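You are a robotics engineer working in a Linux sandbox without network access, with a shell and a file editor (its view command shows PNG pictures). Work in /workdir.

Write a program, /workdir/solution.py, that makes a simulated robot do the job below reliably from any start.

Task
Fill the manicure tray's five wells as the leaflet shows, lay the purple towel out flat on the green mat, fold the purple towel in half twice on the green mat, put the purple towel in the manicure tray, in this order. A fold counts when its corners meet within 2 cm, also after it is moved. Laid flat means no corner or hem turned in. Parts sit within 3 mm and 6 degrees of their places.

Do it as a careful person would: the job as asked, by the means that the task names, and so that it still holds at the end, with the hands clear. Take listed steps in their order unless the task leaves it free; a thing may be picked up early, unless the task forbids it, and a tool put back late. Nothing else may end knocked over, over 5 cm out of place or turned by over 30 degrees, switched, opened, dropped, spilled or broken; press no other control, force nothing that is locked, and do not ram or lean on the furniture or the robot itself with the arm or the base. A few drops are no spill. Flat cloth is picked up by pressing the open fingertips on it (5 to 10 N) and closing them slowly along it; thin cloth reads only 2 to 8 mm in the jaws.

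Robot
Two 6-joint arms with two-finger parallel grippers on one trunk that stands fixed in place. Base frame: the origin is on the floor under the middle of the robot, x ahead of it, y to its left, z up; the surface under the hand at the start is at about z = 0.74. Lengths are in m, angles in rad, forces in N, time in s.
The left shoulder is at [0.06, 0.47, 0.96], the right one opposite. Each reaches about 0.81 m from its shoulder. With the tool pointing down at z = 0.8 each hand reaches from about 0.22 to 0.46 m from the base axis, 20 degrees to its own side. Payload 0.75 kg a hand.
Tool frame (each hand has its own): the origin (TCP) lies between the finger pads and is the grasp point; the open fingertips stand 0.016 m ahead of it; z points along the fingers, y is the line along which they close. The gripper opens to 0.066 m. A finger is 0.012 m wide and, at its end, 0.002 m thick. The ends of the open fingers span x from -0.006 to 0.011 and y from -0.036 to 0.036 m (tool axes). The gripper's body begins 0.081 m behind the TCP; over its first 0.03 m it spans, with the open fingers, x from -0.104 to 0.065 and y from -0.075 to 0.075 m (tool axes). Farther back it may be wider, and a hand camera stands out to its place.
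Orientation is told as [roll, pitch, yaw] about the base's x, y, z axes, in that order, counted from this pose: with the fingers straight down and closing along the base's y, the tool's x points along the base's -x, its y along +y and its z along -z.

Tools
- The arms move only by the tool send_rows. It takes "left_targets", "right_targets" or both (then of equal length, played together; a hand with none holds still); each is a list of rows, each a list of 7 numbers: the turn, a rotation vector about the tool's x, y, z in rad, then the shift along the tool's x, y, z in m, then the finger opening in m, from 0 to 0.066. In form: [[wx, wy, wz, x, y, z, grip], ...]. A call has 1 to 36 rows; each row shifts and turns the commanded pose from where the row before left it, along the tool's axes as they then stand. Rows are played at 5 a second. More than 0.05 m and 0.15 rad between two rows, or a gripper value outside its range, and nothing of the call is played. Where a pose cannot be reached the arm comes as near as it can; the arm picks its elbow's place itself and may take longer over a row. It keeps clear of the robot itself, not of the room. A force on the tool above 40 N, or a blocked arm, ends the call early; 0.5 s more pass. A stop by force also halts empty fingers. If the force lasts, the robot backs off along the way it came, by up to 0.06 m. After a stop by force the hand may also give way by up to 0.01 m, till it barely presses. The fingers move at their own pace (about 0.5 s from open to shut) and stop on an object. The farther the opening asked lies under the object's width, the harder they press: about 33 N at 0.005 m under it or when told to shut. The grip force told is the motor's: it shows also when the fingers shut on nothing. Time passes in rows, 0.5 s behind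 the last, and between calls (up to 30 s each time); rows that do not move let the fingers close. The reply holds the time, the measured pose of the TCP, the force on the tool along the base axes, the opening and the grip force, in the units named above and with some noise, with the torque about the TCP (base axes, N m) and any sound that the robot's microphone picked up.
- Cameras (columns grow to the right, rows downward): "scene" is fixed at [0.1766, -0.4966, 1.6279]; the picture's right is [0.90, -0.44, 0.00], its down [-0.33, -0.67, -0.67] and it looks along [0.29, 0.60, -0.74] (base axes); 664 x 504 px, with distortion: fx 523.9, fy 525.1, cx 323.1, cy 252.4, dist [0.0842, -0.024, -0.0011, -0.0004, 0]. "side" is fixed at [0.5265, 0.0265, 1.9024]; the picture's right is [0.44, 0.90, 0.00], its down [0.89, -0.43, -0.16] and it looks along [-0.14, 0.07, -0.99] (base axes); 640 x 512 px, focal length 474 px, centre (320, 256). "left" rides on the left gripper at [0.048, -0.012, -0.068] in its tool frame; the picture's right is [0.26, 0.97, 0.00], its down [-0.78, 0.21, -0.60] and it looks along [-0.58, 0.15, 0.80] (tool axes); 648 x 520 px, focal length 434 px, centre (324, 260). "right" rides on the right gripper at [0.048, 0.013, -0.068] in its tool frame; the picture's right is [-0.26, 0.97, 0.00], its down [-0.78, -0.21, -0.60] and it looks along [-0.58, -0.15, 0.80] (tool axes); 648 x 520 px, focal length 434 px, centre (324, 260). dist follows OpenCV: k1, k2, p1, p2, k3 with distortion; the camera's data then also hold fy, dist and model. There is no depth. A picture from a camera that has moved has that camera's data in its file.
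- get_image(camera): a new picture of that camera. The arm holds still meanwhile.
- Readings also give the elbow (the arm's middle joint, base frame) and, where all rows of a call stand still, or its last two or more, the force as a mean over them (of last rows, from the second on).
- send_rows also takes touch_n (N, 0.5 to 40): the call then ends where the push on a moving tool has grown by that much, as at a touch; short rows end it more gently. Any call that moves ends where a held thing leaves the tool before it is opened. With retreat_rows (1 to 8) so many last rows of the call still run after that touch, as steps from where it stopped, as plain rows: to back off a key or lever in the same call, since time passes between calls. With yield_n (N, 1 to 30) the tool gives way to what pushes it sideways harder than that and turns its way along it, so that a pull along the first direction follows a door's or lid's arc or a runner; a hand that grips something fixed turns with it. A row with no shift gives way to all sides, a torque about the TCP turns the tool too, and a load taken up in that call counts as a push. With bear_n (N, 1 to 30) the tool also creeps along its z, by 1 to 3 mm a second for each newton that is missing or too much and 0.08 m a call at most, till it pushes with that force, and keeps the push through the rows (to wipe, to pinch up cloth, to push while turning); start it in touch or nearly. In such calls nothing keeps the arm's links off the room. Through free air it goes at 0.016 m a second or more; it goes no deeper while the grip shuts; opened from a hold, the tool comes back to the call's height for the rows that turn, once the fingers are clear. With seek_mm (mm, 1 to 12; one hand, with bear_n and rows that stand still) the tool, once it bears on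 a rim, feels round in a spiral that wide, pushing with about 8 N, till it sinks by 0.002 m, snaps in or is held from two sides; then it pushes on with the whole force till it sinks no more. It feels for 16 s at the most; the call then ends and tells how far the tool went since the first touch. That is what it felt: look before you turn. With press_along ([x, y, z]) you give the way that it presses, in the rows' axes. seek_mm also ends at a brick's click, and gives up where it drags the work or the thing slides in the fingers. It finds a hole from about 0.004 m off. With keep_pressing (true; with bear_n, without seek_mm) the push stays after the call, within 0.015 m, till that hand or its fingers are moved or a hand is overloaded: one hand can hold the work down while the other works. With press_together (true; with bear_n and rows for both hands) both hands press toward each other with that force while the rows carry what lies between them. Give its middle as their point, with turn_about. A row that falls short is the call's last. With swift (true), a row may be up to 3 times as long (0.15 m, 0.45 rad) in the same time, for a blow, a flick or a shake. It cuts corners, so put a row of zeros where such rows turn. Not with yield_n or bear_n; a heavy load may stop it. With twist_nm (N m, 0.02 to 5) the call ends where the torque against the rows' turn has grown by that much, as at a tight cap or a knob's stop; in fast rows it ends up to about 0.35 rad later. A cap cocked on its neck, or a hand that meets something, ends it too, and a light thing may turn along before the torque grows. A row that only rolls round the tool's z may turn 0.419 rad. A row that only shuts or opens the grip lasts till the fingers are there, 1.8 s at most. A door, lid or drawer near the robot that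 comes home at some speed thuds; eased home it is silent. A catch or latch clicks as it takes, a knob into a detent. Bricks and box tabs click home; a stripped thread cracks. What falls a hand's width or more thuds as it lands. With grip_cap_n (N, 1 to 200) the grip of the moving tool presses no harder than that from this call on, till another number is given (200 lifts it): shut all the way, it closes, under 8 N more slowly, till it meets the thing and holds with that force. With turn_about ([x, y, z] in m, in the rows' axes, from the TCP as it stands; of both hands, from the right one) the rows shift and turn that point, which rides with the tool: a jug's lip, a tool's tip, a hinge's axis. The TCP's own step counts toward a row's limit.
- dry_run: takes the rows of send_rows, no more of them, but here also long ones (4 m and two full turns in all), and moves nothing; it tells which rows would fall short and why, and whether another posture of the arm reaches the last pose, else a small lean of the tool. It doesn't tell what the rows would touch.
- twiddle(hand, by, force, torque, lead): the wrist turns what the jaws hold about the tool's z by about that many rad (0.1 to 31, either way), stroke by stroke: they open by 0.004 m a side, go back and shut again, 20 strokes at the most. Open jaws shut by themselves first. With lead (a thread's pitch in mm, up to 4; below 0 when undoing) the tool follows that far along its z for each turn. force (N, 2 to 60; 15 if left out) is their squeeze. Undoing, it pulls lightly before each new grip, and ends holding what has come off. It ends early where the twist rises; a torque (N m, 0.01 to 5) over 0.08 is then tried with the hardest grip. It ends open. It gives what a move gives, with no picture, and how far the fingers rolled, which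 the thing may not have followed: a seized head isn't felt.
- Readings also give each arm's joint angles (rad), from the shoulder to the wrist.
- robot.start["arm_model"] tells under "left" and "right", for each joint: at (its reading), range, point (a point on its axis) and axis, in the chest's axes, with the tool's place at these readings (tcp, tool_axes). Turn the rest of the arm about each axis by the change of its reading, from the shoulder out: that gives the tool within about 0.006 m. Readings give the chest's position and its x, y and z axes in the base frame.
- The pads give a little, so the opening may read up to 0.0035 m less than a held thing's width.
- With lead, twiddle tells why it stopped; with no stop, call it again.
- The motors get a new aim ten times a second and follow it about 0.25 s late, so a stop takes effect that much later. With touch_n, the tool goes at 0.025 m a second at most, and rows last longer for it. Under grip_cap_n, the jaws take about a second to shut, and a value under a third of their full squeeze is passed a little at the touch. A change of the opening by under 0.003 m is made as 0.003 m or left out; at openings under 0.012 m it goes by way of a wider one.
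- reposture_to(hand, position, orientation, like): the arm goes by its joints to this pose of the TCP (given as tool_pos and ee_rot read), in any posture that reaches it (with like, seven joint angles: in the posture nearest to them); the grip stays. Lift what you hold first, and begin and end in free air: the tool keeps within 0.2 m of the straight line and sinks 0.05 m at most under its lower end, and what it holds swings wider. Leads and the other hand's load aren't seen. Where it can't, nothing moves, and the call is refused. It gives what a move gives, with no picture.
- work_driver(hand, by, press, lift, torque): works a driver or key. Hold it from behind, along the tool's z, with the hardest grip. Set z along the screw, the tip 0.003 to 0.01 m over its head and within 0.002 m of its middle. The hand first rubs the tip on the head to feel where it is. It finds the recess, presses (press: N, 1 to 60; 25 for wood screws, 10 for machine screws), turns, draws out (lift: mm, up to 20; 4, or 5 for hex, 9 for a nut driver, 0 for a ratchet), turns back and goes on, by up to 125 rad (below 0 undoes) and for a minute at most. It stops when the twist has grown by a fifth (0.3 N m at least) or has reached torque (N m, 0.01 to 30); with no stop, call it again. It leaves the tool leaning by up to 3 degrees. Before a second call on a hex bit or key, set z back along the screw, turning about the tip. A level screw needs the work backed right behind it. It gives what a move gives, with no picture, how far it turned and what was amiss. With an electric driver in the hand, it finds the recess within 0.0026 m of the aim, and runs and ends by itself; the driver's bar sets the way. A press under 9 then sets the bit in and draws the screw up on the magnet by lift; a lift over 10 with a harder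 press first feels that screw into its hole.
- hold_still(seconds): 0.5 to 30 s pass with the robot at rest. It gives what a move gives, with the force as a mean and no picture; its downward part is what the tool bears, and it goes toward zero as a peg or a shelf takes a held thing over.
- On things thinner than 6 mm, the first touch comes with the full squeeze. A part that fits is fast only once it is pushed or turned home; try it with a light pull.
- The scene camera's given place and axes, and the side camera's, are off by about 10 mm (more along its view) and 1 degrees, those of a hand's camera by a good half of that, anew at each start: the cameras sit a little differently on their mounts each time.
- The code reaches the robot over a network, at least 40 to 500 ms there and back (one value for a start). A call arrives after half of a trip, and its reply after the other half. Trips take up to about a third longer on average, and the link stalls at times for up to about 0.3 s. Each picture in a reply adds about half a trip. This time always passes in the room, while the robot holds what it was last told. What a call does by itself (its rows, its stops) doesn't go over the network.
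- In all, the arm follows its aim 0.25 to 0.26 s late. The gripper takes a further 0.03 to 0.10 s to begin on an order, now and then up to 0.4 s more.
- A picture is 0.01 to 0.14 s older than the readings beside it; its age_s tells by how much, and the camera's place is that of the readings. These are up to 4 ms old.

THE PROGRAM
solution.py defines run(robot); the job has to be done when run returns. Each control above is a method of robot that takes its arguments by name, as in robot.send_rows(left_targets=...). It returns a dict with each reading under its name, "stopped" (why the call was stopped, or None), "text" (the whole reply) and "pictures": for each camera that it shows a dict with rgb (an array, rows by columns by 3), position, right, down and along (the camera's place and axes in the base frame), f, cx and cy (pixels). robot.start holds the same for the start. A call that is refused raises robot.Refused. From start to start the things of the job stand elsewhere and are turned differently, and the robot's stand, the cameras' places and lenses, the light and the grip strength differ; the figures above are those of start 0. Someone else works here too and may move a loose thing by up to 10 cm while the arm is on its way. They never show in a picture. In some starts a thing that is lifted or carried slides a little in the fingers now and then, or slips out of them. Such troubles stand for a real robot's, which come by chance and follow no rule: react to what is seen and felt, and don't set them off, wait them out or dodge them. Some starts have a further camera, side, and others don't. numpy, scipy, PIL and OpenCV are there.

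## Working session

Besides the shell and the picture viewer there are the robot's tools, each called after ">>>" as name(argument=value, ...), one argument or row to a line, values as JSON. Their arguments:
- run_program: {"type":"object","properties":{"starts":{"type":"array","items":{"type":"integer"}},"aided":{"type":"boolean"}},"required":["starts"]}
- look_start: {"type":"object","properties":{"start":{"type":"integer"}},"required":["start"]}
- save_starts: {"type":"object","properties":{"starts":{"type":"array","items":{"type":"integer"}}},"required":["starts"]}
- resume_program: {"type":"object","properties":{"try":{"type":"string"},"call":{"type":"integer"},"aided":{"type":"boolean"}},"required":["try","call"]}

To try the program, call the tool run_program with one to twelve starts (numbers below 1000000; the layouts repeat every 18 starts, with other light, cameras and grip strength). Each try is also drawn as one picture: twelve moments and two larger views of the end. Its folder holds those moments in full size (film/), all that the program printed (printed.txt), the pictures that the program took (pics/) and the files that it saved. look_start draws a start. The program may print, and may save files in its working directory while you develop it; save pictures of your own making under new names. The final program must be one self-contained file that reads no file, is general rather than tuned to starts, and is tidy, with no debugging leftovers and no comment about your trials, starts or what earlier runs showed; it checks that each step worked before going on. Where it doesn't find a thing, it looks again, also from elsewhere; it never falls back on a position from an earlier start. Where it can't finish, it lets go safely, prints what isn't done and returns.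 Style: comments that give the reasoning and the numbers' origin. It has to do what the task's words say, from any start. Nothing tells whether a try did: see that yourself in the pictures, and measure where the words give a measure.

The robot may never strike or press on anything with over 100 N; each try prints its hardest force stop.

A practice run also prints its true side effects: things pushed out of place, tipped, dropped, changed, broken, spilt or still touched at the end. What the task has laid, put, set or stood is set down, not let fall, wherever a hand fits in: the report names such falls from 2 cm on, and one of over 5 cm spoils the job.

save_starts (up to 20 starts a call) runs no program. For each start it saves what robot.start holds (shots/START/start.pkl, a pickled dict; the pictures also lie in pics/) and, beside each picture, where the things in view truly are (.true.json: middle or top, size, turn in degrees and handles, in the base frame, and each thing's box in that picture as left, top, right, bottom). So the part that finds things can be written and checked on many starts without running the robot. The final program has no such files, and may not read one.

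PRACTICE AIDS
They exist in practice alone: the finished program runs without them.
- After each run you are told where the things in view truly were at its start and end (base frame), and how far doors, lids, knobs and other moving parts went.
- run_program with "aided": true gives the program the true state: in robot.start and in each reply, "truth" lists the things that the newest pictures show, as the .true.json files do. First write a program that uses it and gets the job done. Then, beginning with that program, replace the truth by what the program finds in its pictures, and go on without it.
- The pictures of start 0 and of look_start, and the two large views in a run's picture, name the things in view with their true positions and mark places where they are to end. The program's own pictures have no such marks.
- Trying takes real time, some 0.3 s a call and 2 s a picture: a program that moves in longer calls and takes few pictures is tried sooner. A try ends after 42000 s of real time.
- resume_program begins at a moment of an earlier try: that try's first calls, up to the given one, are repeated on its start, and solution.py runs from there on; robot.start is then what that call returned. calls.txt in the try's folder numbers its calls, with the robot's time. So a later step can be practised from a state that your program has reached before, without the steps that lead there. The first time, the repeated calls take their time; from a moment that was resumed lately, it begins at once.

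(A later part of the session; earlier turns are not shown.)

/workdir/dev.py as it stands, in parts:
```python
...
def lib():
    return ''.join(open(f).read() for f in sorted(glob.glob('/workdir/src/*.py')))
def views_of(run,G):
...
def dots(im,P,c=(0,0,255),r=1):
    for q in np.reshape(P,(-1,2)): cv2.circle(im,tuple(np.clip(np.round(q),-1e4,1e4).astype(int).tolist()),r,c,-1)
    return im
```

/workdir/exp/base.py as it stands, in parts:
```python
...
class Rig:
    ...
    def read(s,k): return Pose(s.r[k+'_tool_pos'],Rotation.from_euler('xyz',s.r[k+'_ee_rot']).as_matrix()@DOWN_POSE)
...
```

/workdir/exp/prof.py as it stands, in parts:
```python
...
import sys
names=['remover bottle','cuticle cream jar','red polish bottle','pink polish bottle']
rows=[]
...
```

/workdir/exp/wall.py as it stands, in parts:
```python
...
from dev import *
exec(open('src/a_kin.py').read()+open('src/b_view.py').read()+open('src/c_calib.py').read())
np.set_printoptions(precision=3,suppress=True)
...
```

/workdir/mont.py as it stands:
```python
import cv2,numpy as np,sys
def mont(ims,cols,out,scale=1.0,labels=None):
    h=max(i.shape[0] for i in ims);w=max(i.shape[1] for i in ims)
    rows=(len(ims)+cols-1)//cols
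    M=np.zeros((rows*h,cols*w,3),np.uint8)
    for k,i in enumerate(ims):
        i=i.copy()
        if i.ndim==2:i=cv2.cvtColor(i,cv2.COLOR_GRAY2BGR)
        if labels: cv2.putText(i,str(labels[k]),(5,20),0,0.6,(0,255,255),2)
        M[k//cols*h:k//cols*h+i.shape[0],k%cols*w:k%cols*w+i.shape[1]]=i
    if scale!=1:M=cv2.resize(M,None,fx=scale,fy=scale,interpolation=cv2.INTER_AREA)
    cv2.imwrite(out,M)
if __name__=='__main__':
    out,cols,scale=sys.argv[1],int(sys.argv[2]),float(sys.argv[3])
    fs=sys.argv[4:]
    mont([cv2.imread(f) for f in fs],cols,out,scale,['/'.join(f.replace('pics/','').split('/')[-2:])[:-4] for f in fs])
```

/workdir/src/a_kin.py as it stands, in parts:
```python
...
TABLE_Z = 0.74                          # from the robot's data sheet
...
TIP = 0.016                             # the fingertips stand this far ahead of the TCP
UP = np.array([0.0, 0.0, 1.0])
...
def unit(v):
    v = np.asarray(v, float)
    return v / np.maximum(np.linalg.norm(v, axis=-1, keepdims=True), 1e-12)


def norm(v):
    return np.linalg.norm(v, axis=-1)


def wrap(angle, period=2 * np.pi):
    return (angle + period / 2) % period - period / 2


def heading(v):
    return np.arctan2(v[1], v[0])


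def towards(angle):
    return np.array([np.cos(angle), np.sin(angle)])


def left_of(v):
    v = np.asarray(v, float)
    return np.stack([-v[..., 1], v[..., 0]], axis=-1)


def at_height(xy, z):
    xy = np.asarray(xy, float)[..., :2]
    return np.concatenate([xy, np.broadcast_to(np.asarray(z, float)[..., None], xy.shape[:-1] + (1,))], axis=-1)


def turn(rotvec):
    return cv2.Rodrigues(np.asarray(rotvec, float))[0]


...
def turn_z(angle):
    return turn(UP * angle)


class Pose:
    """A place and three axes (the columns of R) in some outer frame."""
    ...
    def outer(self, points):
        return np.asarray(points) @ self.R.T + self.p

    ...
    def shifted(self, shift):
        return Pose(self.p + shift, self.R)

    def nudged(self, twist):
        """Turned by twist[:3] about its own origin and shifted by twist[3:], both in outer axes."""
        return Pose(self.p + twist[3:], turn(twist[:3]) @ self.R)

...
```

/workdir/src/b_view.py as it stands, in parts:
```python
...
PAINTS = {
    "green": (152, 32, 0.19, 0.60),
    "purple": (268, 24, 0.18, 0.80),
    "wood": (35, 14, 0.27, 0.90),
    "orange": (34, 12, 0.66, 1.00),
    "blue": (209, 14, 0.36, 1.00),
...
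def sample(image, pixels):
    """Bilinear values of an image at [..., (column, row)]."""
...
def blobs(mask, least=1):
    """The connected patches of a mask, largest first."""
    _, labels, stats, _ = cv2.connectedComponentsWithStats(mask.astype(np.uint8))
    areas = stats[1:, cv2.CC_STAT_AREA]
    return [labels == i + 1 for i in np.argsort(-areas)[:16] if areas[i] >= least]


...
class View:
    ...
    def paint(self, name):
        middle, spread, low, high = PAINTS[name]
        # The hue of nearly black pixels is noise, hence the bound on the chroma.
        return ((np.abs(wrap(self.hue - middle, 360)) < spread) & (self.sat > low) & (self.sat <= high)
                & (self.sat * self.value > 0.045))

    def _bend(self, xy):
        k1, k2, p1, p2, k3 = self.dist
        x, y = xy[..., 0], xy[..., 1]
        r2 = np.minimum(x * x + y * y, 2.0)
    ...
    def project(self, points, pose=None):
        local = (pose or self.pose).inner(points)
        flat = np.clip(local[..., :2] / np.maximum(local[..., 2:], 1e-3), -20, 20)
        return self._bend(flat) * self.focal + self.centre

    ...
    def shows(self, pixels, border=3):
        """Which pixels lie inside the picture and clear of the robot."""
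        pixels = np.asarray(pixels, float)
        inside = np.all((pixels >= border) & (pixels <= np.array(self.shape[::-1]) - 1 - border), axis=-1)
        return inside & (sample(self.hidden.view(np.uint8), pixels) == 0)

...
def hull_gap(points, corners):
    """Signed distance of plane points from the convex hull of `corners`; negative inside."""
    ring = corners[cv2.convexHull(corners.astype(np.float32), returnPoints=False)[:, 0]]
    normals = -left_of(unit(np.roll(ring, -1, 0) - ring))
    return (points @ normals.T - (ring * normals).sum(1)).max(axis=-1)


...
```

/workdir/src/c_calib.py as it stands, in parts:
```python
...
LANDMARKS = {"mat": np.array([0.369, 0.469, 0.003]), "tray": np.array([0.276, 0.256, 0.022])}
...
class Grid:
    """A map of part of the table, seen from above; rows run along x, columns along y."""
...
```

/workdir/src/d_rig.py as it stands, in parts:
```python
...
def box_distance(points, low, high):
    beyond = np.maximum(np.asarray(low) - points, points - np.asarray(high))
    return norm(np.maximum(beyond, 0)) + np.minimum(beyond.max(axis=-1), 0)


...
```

View /workdir/v/m.png

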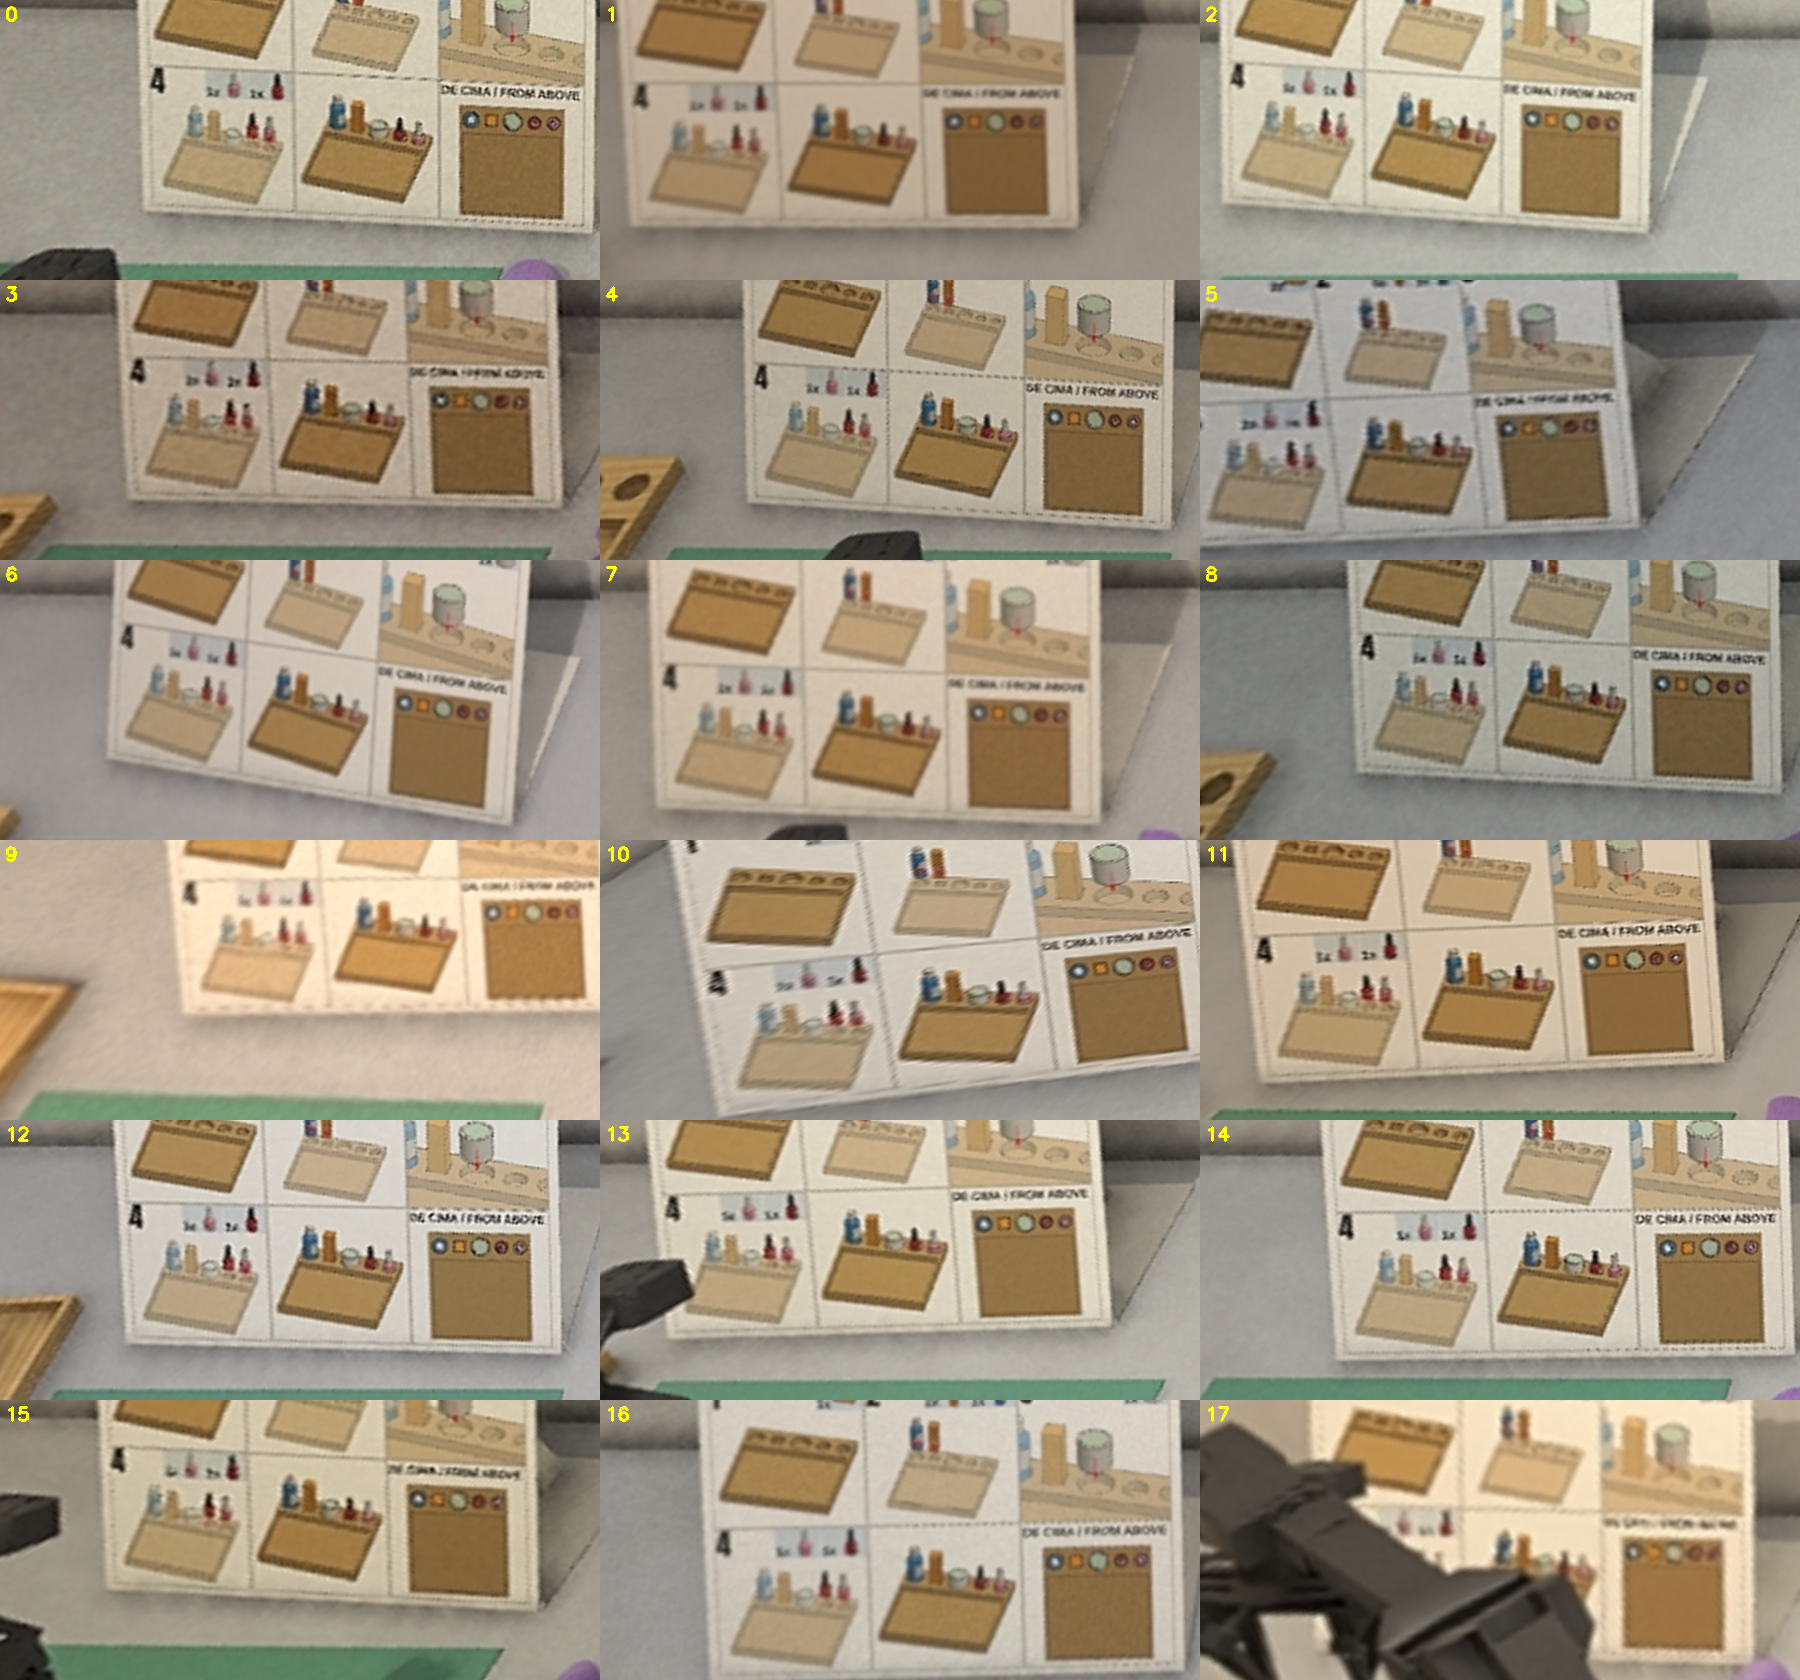

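View /workdir/v/m2.png

```text
The path /workdir/v/m2.png does not exist. Please provide a valid path.
```

```bash
cd /workdir && rm v/m.png; python3 - < exp/prof.py
```

```text
(no output)
```

View /workdir/v/m.png

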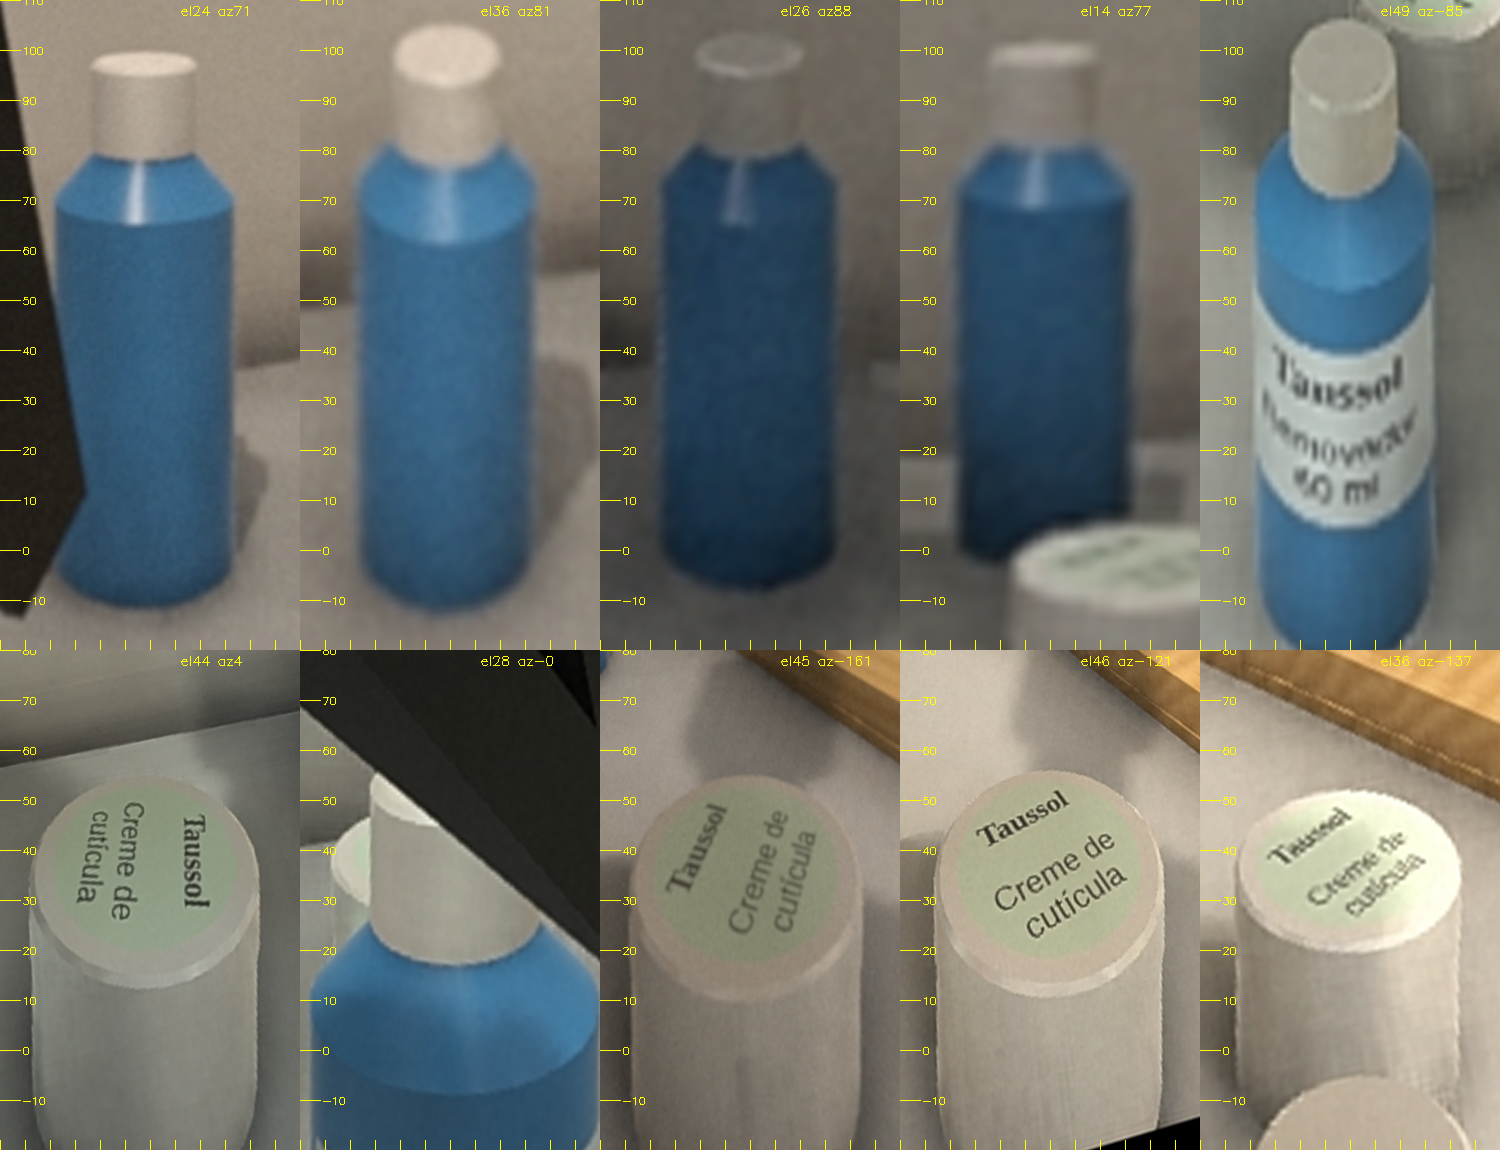

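View /workdir/v/m2.png

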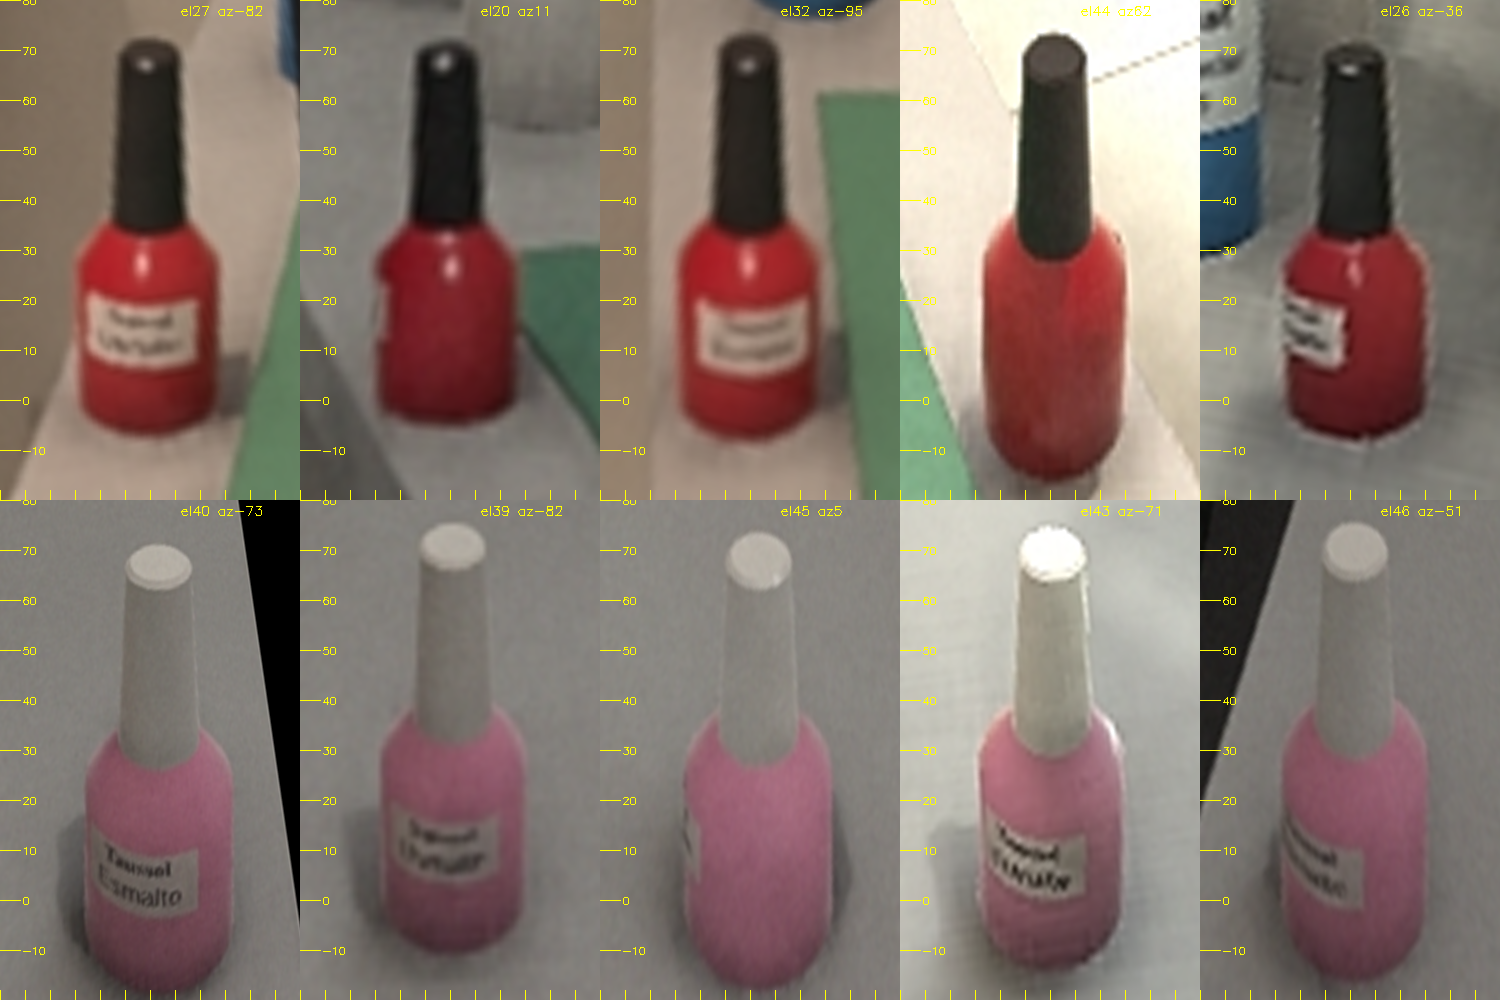

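```bash
cd /workdir && python3 - <<'E'
from dev import *
G={};exec(lib(),G);globals().update(G)
np.set_printoptions(precision=2,suppress=True,linewidth=200)
a=np.linspace(0,6.28,20)
for r in ('005_start3','005_start9','005_start15'):
    V=views_of(r,G);P={e['part'][0]:e['part'][1] for e in V.log if 'part' in e}
    out={}
    for i,e in enumerate(V.log):
        if i<len(V.log)-32: continue
        v=V[i]
        def hsv(pts,key):
            px=v.project(pts)
            if v.shows(px).all():
                c=np.median(sample(v.rgb,px),0).astype(np.float32);out.setdefault(key,[]).append((v.camera[0],cv2.cvtColor(c[None,None],cv2.COLOR_RGB2HSV)[0,0]))
        hsv(at_height(P['cuticle cream jar'][:2]+.013*towards(a).T,.78),'jar')
        hsv(at_height(P['nail buffer block'][:2]+.005*towards(a).T,.83),'buftop')
        hsv(at_height(P['nail buffer block'][:2]+.005*towards(a).T,.76),'bufside')
        w=blobs(v.paint('wood')&~v.hidden,8000)
        if w: out.setdefault('wood',[]).append((v.camera[0],np.percentile(v.sat[w[0]],[50,90,99])))
    for k,l in out.items(): print(r,k,' '.join(f'{c}{x[0]:.{2 if k=="wood" else 0}f}/{x[1]:.2f}/{x[2]:.2f}' for c,x in l[:12]))
E
```

```text
005_start3 jar s128/0.07/0.72 s161/0.07/0.65 r133/0.05/0.64 s162/0.07/0.66 s135/0.08/0.73 l134/0.09/0.54 l115/0.08/0.79 l113/0.09/0.53
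005_start3 buftop s36/0.74/0.80 r34/0.78/0.50 s35/0.74/0.58 s34/0.76/0.61 r36/0.75/0.70 r35/0.77/0.65 s36/0.73/0.76 s36/0.75/0.78 r36/0.78/0.67 r34/0.77/0.57 r35/0.76/0.69 r35/0.77/0.52
005_start3 bufside s35/0.76/0.46 r33/0.77/0.44 s33/0.73/0.50 s36/0.79/0.39 r33/0.75/0.47 r34/0.81/0.35 s35/0.74/0.51 s35/0.79/0.40 r34/0.81/0.37 r34/0.76/0.52 r33/0.77/0.47 r33/0.75/0.49
005_start3 wood s0.46/0.49/0.58 l0.43/0.49/0.57 r0.46/0.55/0.65 l0.44/0.48/0.58 r0.49/0.50/0.68 l0.43/0.50/0.58 s0.45/0.48/0.57 l0.44/0.53/0.61 r0.46/0.52/0.62 l0.44/0.50/0.67 s0.46/0.49/0.58 r0.49/0.51/0.53
005_start9 wood l0.43/0.48/0.59 r0.43/0.51/0.61 l0.42/0.47/0.58 r0.48/0.49/0.66 l0.42/0.48/0.59 s0.45/0.50/0.61 l0.44/0.49/0.60 r0.45/0.53/0.61 l0.44/0.50/0.68 s0.46/0.49/0.59 r0.49/0.49/0.69 l0.47/0.53/0.62
005_start9 jar r169/0.09/0.88 s166/0.08/0.92 r138/0.06/0.87 s171/0.08/0.92 s132/0.07/0.82 l148/0.09/0.66 r96/0.08/0.56 l161/0.09/0.86 l129/0.08/0.82 l138/0.08/0.69
005_start9 buftop s37/0.72/0.81 s36/0.73/0.74 l41/0.58/0.93 r37/0.70/0.81 r38/0.66/0.88 s44/0.59/0.88 s38/0.66/0.88 r38/0.68/0.79 r38/0.65/0.86 r40/0.64/0.89 r37/0.68/0.87 r36/0.74/0.75
005_start9 bufside s35/0.73/0.69 s34/0.77/0.46 l34/0.76/0.61 r35/0.76/0.65 r34/0.78/0.58 s35/0.71/0.73 s34/0.76/0.56 r34/0.80/0.51 r35/0.74/0.67 r34/0.78/0.58 r34/0.77/0.59 r37/0.67/0.87
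005_start15 jar l164/0.09/0.79 s139/0.07/0.63 s167/0.05/0.75 s220/0.11/1.07 l140/0.08/0.73 r103/0.08/0.68 l118/0.08/0.56 l152/0.09/0.71 l128/0.08/0.82 l125/0.09/0.56
005_start15 wood l0.42/0.47/0.58 r0.43/0.49/0.60 l0.42/0.47/0.59 r0.46/0.47/0.63 l0.43/0.50/0.60 l0.45/0.52/0.62 r0.44/0.53/0.64 l0.46/0.52/0.62 l0.43/0.49/0.67 l0.43/0.59/0.66 r0.47/0.49/0.67 l0.47/0.56/0.65
005_start15 buftop s35/0.70/0.70 r35/0.75/0.94 s36/0.69/0.86 s221/0.11/1.07 r41/0.72/0.98 r35/0.74/0.83 r38/0.73/0.98 r35/0.74/0.81
005_start15 bufside s36/0.75/0.54 r34/0.76/0.65 s36/0.75/0.59 s220/0.11/1.07 r32/0.76/0.53 r35/0.74/0.66 r34/0.75/0.55 r34/0.73/0.75
```

```bash
cd /workdir && python3 - <<'E'
import re
s=open('src/b_view.py').read()
s=s.replace('''    "orange": (34, 12, 0.66, 1.00),''','''    "orange": (36, 12, 0.62, 1.00),
    "mint": (135, 45, 0.045, 0.16),''')
s=s.replace('''        middle, spread, low, high = PAINTS[name]
        # The hue of nearly black pixels is noise, hence the bound on the chroma.
        return ((np.abs(wrap(self.hue - middle, 360)) < spread) & (self.sat > low) & (self.sat <= high)
                & (self.sat * self.value > 0.045))
''','''        middle, spread, low, high = PAINTS[name]
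        # The hue of nearly black pixels is noise, hence the bound on the chroma.
        return ((np.abs(wrap(self.hue - middle, 360)) < spread) & (self.sat > low) & (self.sat <= high)
                & (self.sat * self.value > min(0.045, 0.4 * low)))

    def pixel_size(self, point):
        return norm(point - self.pose.p) / self.f
''')
open('src/b_view.py','w').write(s)
E
cat > src/e_parts.py <<'E'


# ======================================================================================
# The five parts, and finding them in pictures
# ======================================================================================

TRAY_TOP = LANDMARKS["tray"][2]
TRAY_FLOOR = 0.006                               # of the wells and of the towel's compartment
WELL_X = 0.103                                   # the row of wells, in the tray's frame
COMPARTMENT = ((-0.130, -0.12), (0.068, 0.12))   # likewise


def circle(count):
    return towards((np.arange(count) + 0.5) * 2 * np.pi / count).T


class Part:
    """A part as a stack of convex pieces. Its frame stands in its foot, x pointing at the label."""

    def __init__(self, name, paint, well_y, profiles, grip_z, painted=-1, square=False, label=None):
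        """All lengths in mm. `profiles` holds (height, radius) rows for each piece, top piece first;
        `painted` tells which piece has the paint; `label` is (from z, to z, half its angle)."""
        self.name, self.paint, self.square = name, paint, square
        self.profiles = [np.array(profile) / 1000 for profile in profiles]
        ring = circle(4) * np.sqrt(2) if square else circle(32)
        self.solids = [np.vstack([at_height(ring * r, z) for z, r in profile]) for profile in self.profiles]
        self.height, self.radius = np.vstack(self.profiles).max(axis=0)
        self.grip_z = grip_z / 1000
        # The fingertips reach TIP below the grip point and meet the widest place there.
        rising = np.vstack(self.profiles[::-1])
        self.grip_width = 2 * np.interp(self.grip_z - TIP, rising[:, 0], rising[:, 1])
        self.label = label and (label[0] / 1000, label[1] / 1000, label[2])
        # The leaflet shows the labels facing the towel's compartment.
        self.well = Pose([WELL_X, well_y / 1000, TRAY_FLOOR], turn_z(np.pi))
        (low, radius), (high, _) = self.profiles[painted][:2]
        self.middle = UP * (low + high) / 2
        self.within = at_height(circle(12)[np.arange(12) * 5 % 12] * 0.6 * radius,
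                                self.middle[2] + np.linspace(-0.42, 0.42, 12) * (high - low))

    def distance(self, points):
        radial = np.abs(points[:, :2]).max(axis=1) if self.square else norm(points[:, :2])
        flat = np.c_[radial, points[:, 2]]
        return np.min([box_distance(flat, (-1, profile[0, 0]), profile.max(axis=0)[::-1])
                       for profile in self.profiles], axis=0)


# In the order of the leaflet's steps, each with the well that the leaflet gives it.
# The shapes are measured in close-up pictures.
POLISH = ([(37, 7.5), (70, 6.3)], [(0, 14.3), (29, 14.3), (33, 12), (37, 8)])
PARTS = (
    Part("remover bottle", "blue", 99.5, ([(82, 10.5), (99, 10.5)], [(0, 17.7), (72, 17.7), (82, 10.5)]), 66,
         label=(23, 56, 1.35)),
    Part("nail buffer", "orange", 49, ([(0, 12.5), (90, 12.5)],), 74, square=True),
    Part("cream jar", "mint", -3.5, ([(39.9, 19), (40, 19)], [(0, 22.5), (38.5, 22.5), (39.9, 21)]), 37, painted=0),
    Part("red polish", "red", -56.5, POLISH, 59, label=(13, 25, 0.87)),
    Part("pink polish", "pink", -103.5, POLISH, 59, label=(13, 25, 0.87)),
)


def turn_wells_forward(views, place):
    """Of the four ways round that the nearly square tray may lie, the one whose wells show.

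    An empty well is darker than the wood round it, and a filled one is not wood at all.
    """
    inside, outside = (np.vstack([part.well.p[:2] + circle(12) * (part.radius + beyond) for part in PARTS])
                       for beyond in (-0.003, 0.006))
    shifts = Grid((-0.02, -0.02), (0.021, 0.021), 0.003).xy.reshape(-1, 1, 2)
    best = (-np.inf, None)
    for yaw in place[2] + np.arange(4) * np.pi / 2:
        score = 0
        for view in views:
            wood = np.where(view.paint("wood") & ~view.hidden, np.log(view.value + 0.02), np.nan)
            pixels = [view.project(at_height(spots @ turn_z(yaw)[:2, :2].T + place[:2] + shifts, TABLE_Z + TRAY_TOP))
                      for spots in (outside, inside)]
            step = np.nan_to_num(sample(wood, pixels[0]) - sample(wood, pixels[1])) * view.shows(pixels[0])
            score = score + np.clip(step, -0.3, 0.3).sum(axis=1)
        if score.max() > best[0]:
            best = (score.max(), np.r_[place[:2] + shifts[score.argmax(), 0], wrap(yaw)])
    return best[1]


def rim(view, part, pose):
    """Points (in the part's frame) round its pieces' outlines in a view, with their outward normals."""
    points, normals, in_front = [], [], []
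    for corners in part.solids:
        pixels = view.project(pose.outer(corners))
        ring = cv2.convexHull(pixels.astype(np.float32), returnPoints=False)[:, 0]
        ring = np.r_[ring, ring[0]]
        sides = np.diff(pixels[ring], axis=0)
        run = np.r_[0, np.cumsum(norm(sides))]
        count = 96 // len(part.solids)
        along = np.interp((np.arange(count) + 0.5) * run[-1] / count, run, np.arange(len(run)))
        i = np.minimum(along.astype(int), len(sides) - 1)
        spots = corners[ring[i]] + (along - i)[:, None] * (corners[ring[i + 1]] - corners[ring[i]])
        seen = view.project(pose.outer(spots))
        keep = view.shows(seen, 6)
        for cover in in_front:
            keep &= hull_gap(seen, cover) > 1
        points.append(spots[keep])
        normals.append(-left_of(unit(sides[i]))[keep])
        in_front.append(pixels)
    return np.vstack(points), np.vstack(normals)


def edge_strength(view, pixels, normals):
    """How clearly (0 to 1) the colour changes across each pixel along its normal."""
    before, after = (sample(view.rgb, pixels + sign * normals) + 0.04 for sign in (-1, 1))
    bright = [colour.sum(axis=-1, keepdims=True) for colour in (before, after)]
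    # Tint counts for more than brightness, which shadows change too.
    step = np.hypot(8 * norm(after / bright[1] - before / bright[0]), np.log(bright[1] / bright[0])[..., 0])
    return step / (step + 0.25) * view.shows(pixels)


TRIAL_STEPS = np.random.default_rng(0).normal(size=(3000, 8)) * np.linspace(0, 1.5, 3000)[:, None] ** 0.5


def fit_outline(views, part, guess, modes):
    """The pose near `guess` at which a part's outline lies on edges in the views.

    Each row of `modes` is a twist by which the guess may well be off. Also returns the share
    of the outline that found an edge.
    """
    modes = np.asarray(modes, float)
    off, support, ticks = np.zeros(len(modes)), 0.0, np.arange(-30, 31)
    # Rounds of random search, each narrower, settle which edges are meant; least squares finish.
    for breadth in (1.0, 0.4, 0.15, 0, 0):
        pose = guess.nudged(off @ modes)
        rates, strengths, tick_sizes, noises = [], [], [], []
        for view in views:
            points, normals = rim(view, part, pose)
            pixels = view.project(pose.outer(points))
            moved = [view.project(pose.nudged(0.01 * mode).outer(points)) - pixels for mode in modes]
            rate = (np.array(moved) * normals).sum(axis=-1).T / 0.01
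            noise = np.hypot(0.5, 0.0004 / view.pixel_size(pose.p))   # pixels; includes the camera's play
            tick = np.maximum(0.08 * breadth * norm(rate), 0.12 * noise)
            where = pixels[:, None] + (tick[:, None] * ticks)[..., None] * normals[:, None]
            strengths.append(edge_strength(view, where, (np.maximum(tick, 1)[:, None] * normals)[:, None]))
            rates.append(rate / tick[:, None])
            tick_sizes.append(tick)
            noises.append(noise / tick)
        rates, strengths, noises = np.vstack(rates), np.vstack(strengths), np.concatenate(noises)
        if len(rates) < 12:
            return guess, 0.0
        rows = np.arange(len(rates))
        if breadth:
            trials = TRIAL_STEPS[:, :len(modes)] * breadth
            reached = np.clip(np.round(trials @ rates.T).astype(int), ticks[0], ticks[-1]) - ticks[0]
            scores = ndimage.gaussian_filter1d(strengths, 1.5, axis=1)[rows, reached].sum(axis=1)
            off = off + trials[np.argmax(scores - 0.5 * ((off + trials) ** 2).sum(axis=1))]
            continue
        peaks = strengths == ndimage.maximum_filter1d(strengths, 13, axis=1)
        nearest = np.argmax(peaks * strengths / (1 + (ticks / (2 * noises[:, None])) ** 2), axis=1)
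        errors, clear = ticks[nearest] / noises, strengths[rows, nearest]
        slopes = rates / noises[:, None]
        weighted = slopes.T * (0.3 * clear / (1 + (errors / 2) ** 2) ** 2)
        off = off + np.linalg.solve(weighted @ slopes + np.eye(len(off)), weighted @ errors - off)
        support = np.mean((np.abs(errors) < 2.2) & (clear > 0.17))
    return guess.nudged(off @ modes), float(support)


def loose_modes(shift, spin=0.0, tilt=0.0):
    """Modes for fit_outline of a thing that rests on the table."""
    modes = np.diag([tilt, tilt, spin, shift, shift, 0.001 + 0.02 * tilt])
    return modes[modes.any(axis=1)]


def painted_share(views, masks, points):
    """For each point, the share of the views showing it in which it has the paint."""
    votes = seen = 0
    for view, mask in zip(views, masks):
        pixels = view.project(points)
        shown = view.shows(pixels)
        votes, seen = votes + shown * sample(mask.view(np.uint8), pixels), seen + shown
    return votes / np.maximum(seen, min(2, len(views)))


def best_views(views, point, count):
    """The nearest views that show a point."""
    showing = [view for view in views if view.shows(view.project([point]), 15)[0]]
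    return sorted(showing, key=lambda view: view.pixel_size(point))[:count]


def credit(views, part, pose, support):
    """How well (0 to 1) a fitted pose is borne out, by edges and by paint together."""
    views = best_views(views, pose.outer(part.middle), 9)
    if not views:
        return 0.0
    share = painted_share(views, [view.paint(part.paint) for view in views], pose.outer(part.within)).mean()
    return support * min(1.0, share / 0.35)   # a label or a cap may cover much of the paint


def search_part(views, part, spots):
    """The likeliest pose of a part that stands or lies on one of the spots, and its credit."""
    masks = [cv2.medianBlur(view.paint(part.paint).view(np.uint8), 3) > 0 for view in views]
    standing = Pose(np.zeros(3), np.eye(3))
    lying = [turn_z(yaw) @ turn([0, np.pi / 2, 0]) for yaw in np.arange(16) * np.pi / 8]
    postures = [standing] + [Pose(UP * part.radius - R @ part.middle, R) for R in lying]
    round_about = at_height(circle(8) * (1.5 * part.radius + 0.006), 0.0)
    best = (0.0, None)
    for kinds in (postures[:1], postures[1:]):
        lift = kinds[0].outer(part.middle)
        share = painted_share(views, masks, spots + lift)
        likely = spots[np.argsort(-share)[:1500]]
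        # A wide patch of the same colour is something else.
        spill = painted_share(views, masks, likely[:, None] + lift + round_about).mean(axis=1)
        scores = np.array([painted_share(views, masks, likely[:, None] + posture.outer(part.within)).mean(axis=1)
                           for posture in kinds]) - 0.6 * spill
        for _ in range(3 if len(kinds) == 1 else 4):
            kind, spot = np.unravel_index(scores.argmax(), scores.shape)
            if scores[kind, spot] < 0.1:
                break
            alike = np.abs(wrap(np.arange(len(kinds)) - kind, len(kinds))) < 6
            scores[np.ix_(alike, norm(likely - likely[spot]) < 0.03)] = 0
            guess = kinds[kind].shifted(likely[spot])
            near = best_views(views, guess.outer(part.middle), 4)
            pose, support = fit_outline(near, part, guess, loose_modes(0.004, 0.5 if len(kinds) == 1 else 0.15))
            # A part is likelier to be still standing than to have fallen over.
            worth = credit(near, part, pose, support) * (1.0 if len(kinds) == 1 else 0.9)
            if worth > best[0]:
                best = (worth, pose)
        if best[0] > 0.65:
            break
    return best[1], best[0]


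def read_label(views, part, pose):
    """By how much a standing bottle's label is turned from its frame's x, and how sure that is (rad)."""
    low, high, half = part.label
    ring = circle(240)
    angles = heading(ring.T)
    votes = np.zeros(len(ring))
    for view in best_views(views, pose.outer(part.middle), 6):
        own, support = fit_outline([view], part, pose, loose_modes(0.001))
        on_label, above = (own.outer([at_height(ring * part.radius, z) for z in heights])
                           for heights in (np.linspace(low + 0.003, high - 0.003, 5), [high + 0.003]))
        facing = (unit(view.pose.p - on_label[2]) * (ring @ own.R[:, :2].T)).sum(axis=1)
        # The band above the label is painted all round; where it is not, something is in the way.
        pixels = view.project(above[0])
        clear = (facing > 0.15) & (sample(view.paint(part.paint).view(np.uint8), pixels) > 0.5)
        clear &= view.shows(view.project(on_label)).all(axis=0)
        if support < 0.4 or not clear.any():
            continue
        full = np.median(sample(view.sat, pixels[clear]))
        paleness = 1 - 2 * np.median(sample(view.sat, view.project(on_label)), axis=0) / full
        votes += clear * np.clip(2 * paleness, -1, 1) * (facing * 0.001 / view.pixel_size(pose.p)) ** 2
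    scores = (np.abs(wrap(angles[:, None] - angles)) < half) @ votes
    plausible = scores > scores.max() - 0.5
    middle = heading(ring[plausible].mean(axis=0))
    return middle, np.abs(wrap(angles[plausible] - middle)).max()
E
cat > exp/t1.py <<'E'
from dev import *
import time
G={};exec(lib(),G);globals().update(G)
np.set_printoptions(precision=1,suppress=True,linewidth=200)
NM=dict(zip(PARTS,['remover bottle','nail buffer block','cuticle cream jar','red polish bottle','pink polish bottle']))
ims=[]
for r in ('005_start3','005_start9','005_start15'):
    V=views_of(r,G);P={e['part'][0]:e['part'] for e in V.log if 'part' in e}
    first=min(i for i,e in enumerate(V.log) if 'part' in e)
    vs=[V[i] for i in range(first-22,first)];vs=[v for v in vs if np.median(v.value)<.93]
    spots=at_height(Grid((.22,-.5),(.75,.7),.005).xy.reshape(-1,2),.74)
    for part in PARTS:
        t=time.time();pose,c=search_part(vs,part,spots);n=NM[part];T=V.log[-1]['truth'][n];ty=np.radians(T['yaw'])+P[n][2]-np.pi/2
        tp=at_height(P[n][1],.74)
        print(r,n,(pose.p-tp)*1000,'up %.1f cr %.2f t %.1f'%(pose.R[2,2],c,time.time()-t),end=' | ')
        cl=[V[i] for i,e in enumerate(V.log) if 'part' in e and e['part'][0]==n]
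        p2,s=fit_outline(cl,part,pose,loose_modes(.003,.2*part.square));print((p2.p-tp)*1000,'%.2f'%s,end=' ')
        if part.square: print('yaw',np.degrees(wrap(np.array([heading(pose.R[:,0]),heading(p2.R[:,0])])-ty,np.pi/2)),end='')
        if part.label:
            for w in (vs,cl):
                a,u=read_label(w,part,p2);print('lab %.0f+-%.0f'%(np.degrees(wrap(heading(p2.R[:,0])+a-ty)),np.degrees(u)),end=' ')
        print('false',['%.2f'%fit_outline(cl,part,pose.shifted([d,.03,0]),loose_modes(.003,.2*part.square))[1] for d in (0,.04)])
        for v in cl:
            p3,s=fit_outline([v],part,p2,loose_modes(.002,.1*part.square));px=v.project(p3.outer(rim(v,part,p3)[0]))
            c=np.round(px.mean(0)).astype(int);x0,y0=max(0,c[0]-100),max(0,c[1]-100)
            im=cv2.resize(v.bgr[y0:y0+200,x0:x0+200],None,fx=1.5,fy=1.5,interpolation=cv2.INTER_CUBIC)
            ims.append(dots(im,(px-[x0,y0]+.5)*1.5-.5,(0,255,255),0));cv2.putText(im,'%.2f'%s,(5,20),0,.5,(0,255,255))
mont(ims[:24],6,'v/m.png')
E
python3 - < exp/t1.py
```

```text
005_start3 remover bottle [-0.7  0.3  0.3] up 1.0 cr 0.87 t 0.5 | [-0.8 -2.   0.3] 0.94 lab -12+-38 lab 55+-180 false ['0.20', '0.15']
005_start3 nail buffer block [-0.5  0.9 -0.3] up 1.0 cr 0.50 t 1.9 | [ 1.2  0.6 -3. ] 0.91 yaw [24.5 -0.6]false ['0.19', '0.19']
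005_start3 cuticle cream jar [-0.1  1.3  1.4] up 1.0 cr 0.65 t 0.5 | [-0.1  1.2 -0.3] 0.63 false ['0.17', '0.30']
005_start3 red polish bottle [ 0.1  0.  -0.7] up 1.0 cr 0.82 t 0.5 | [-0.7  0.2 -3.4] 0.86 lab 3+-2 lab -20+-180 false ['0.19', '0.16']
005_start3 pink polish bottle [ 0.3 -1.9 -1.1] up 1.0 cr 0.89 t 0.3 | [-1.3 -0.5 -0.8] 0.77 lab -7+-2 lab -94+-110 false ['0.12', '0.03']
005_start9 remover bottle [-0.3 -0.2 -0.6] up 1.0 cr 0.93 t 0.5 | [-0.3 -0.3 -2.4] 0.93 lab 13+-15 lab 99+-180 false ['0.15', '0.25']
005_start9 nail buffer block [ 4.5 -1.2 -1.3] up 1.0 cr 0.39 t 1.8 | [ 2.8 -1.1 -1.8] 0.46 yaw [39.6 15.7]false ['0.12', '0.11']
005_start9 cuticle cream jar [0.8 1.3 0.8] up 1.0 cr 0.75 t 0.3 | [0.2 0.7 0. ] 0.64 false ['0.18', '0.32']
005_start9 red polish bottle [-0.6  0.8  0.3] up 1.0 cr 0.75 t 0.4 | [-1.1  0.1 -2.5] 0.89 lab -1+-2 lab 64+-132 false ['0.25', '0.15']
005_start9 pink polish bottle [-0.2 -0.2 -0.1] up 1.0 cr 0.95 t 0.4 | [-0.1  0.4 -0.2] 0.73 lab -4+-3 lab -90+-180 false ['0.19', '0.10']
005_start15 remover bottle [-1.1  0.2 -1.4] up 1.0 cr 0.86 t 0.5 | [-1.8  0.  -0.8] 0.99 lab 87+-88 lab -153+-180 false ['0.22', '0.23']
005_start15 nail buffer block [-0.4  0.3 -0.5] up 1.0 cr 0.92 t 0.5 | [-0.3  0.7 -2.2] 0.90 yaw [ 2.6 -1.2]false ['0.39', '0.38']
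005_start15 cuticle cream jar [-0.5  0.6  0.6] up 1.0 cr 0.76 t 0.4 | [-0.5 -0.4  0.3] 0.63 false ['0.21', '0.26']
005_start15 red polish bottle [-0.   0.3 -0.8] up 1.0 cr 0.83 t 0.5 | [-1.   0.6 -1.3] 0.92 lab -3+-2 lab 126+-129 false ['0.18', '0.31']
005_start15 pink polish bottle [-0.5 -0.2 -0.8] up 1.0 cr 0.93 t 0.4 | [-1.1 -0.2 -1.3] 0.95 lab -7+-2 lab -66+-131 false ['0.14', '0.16']
```

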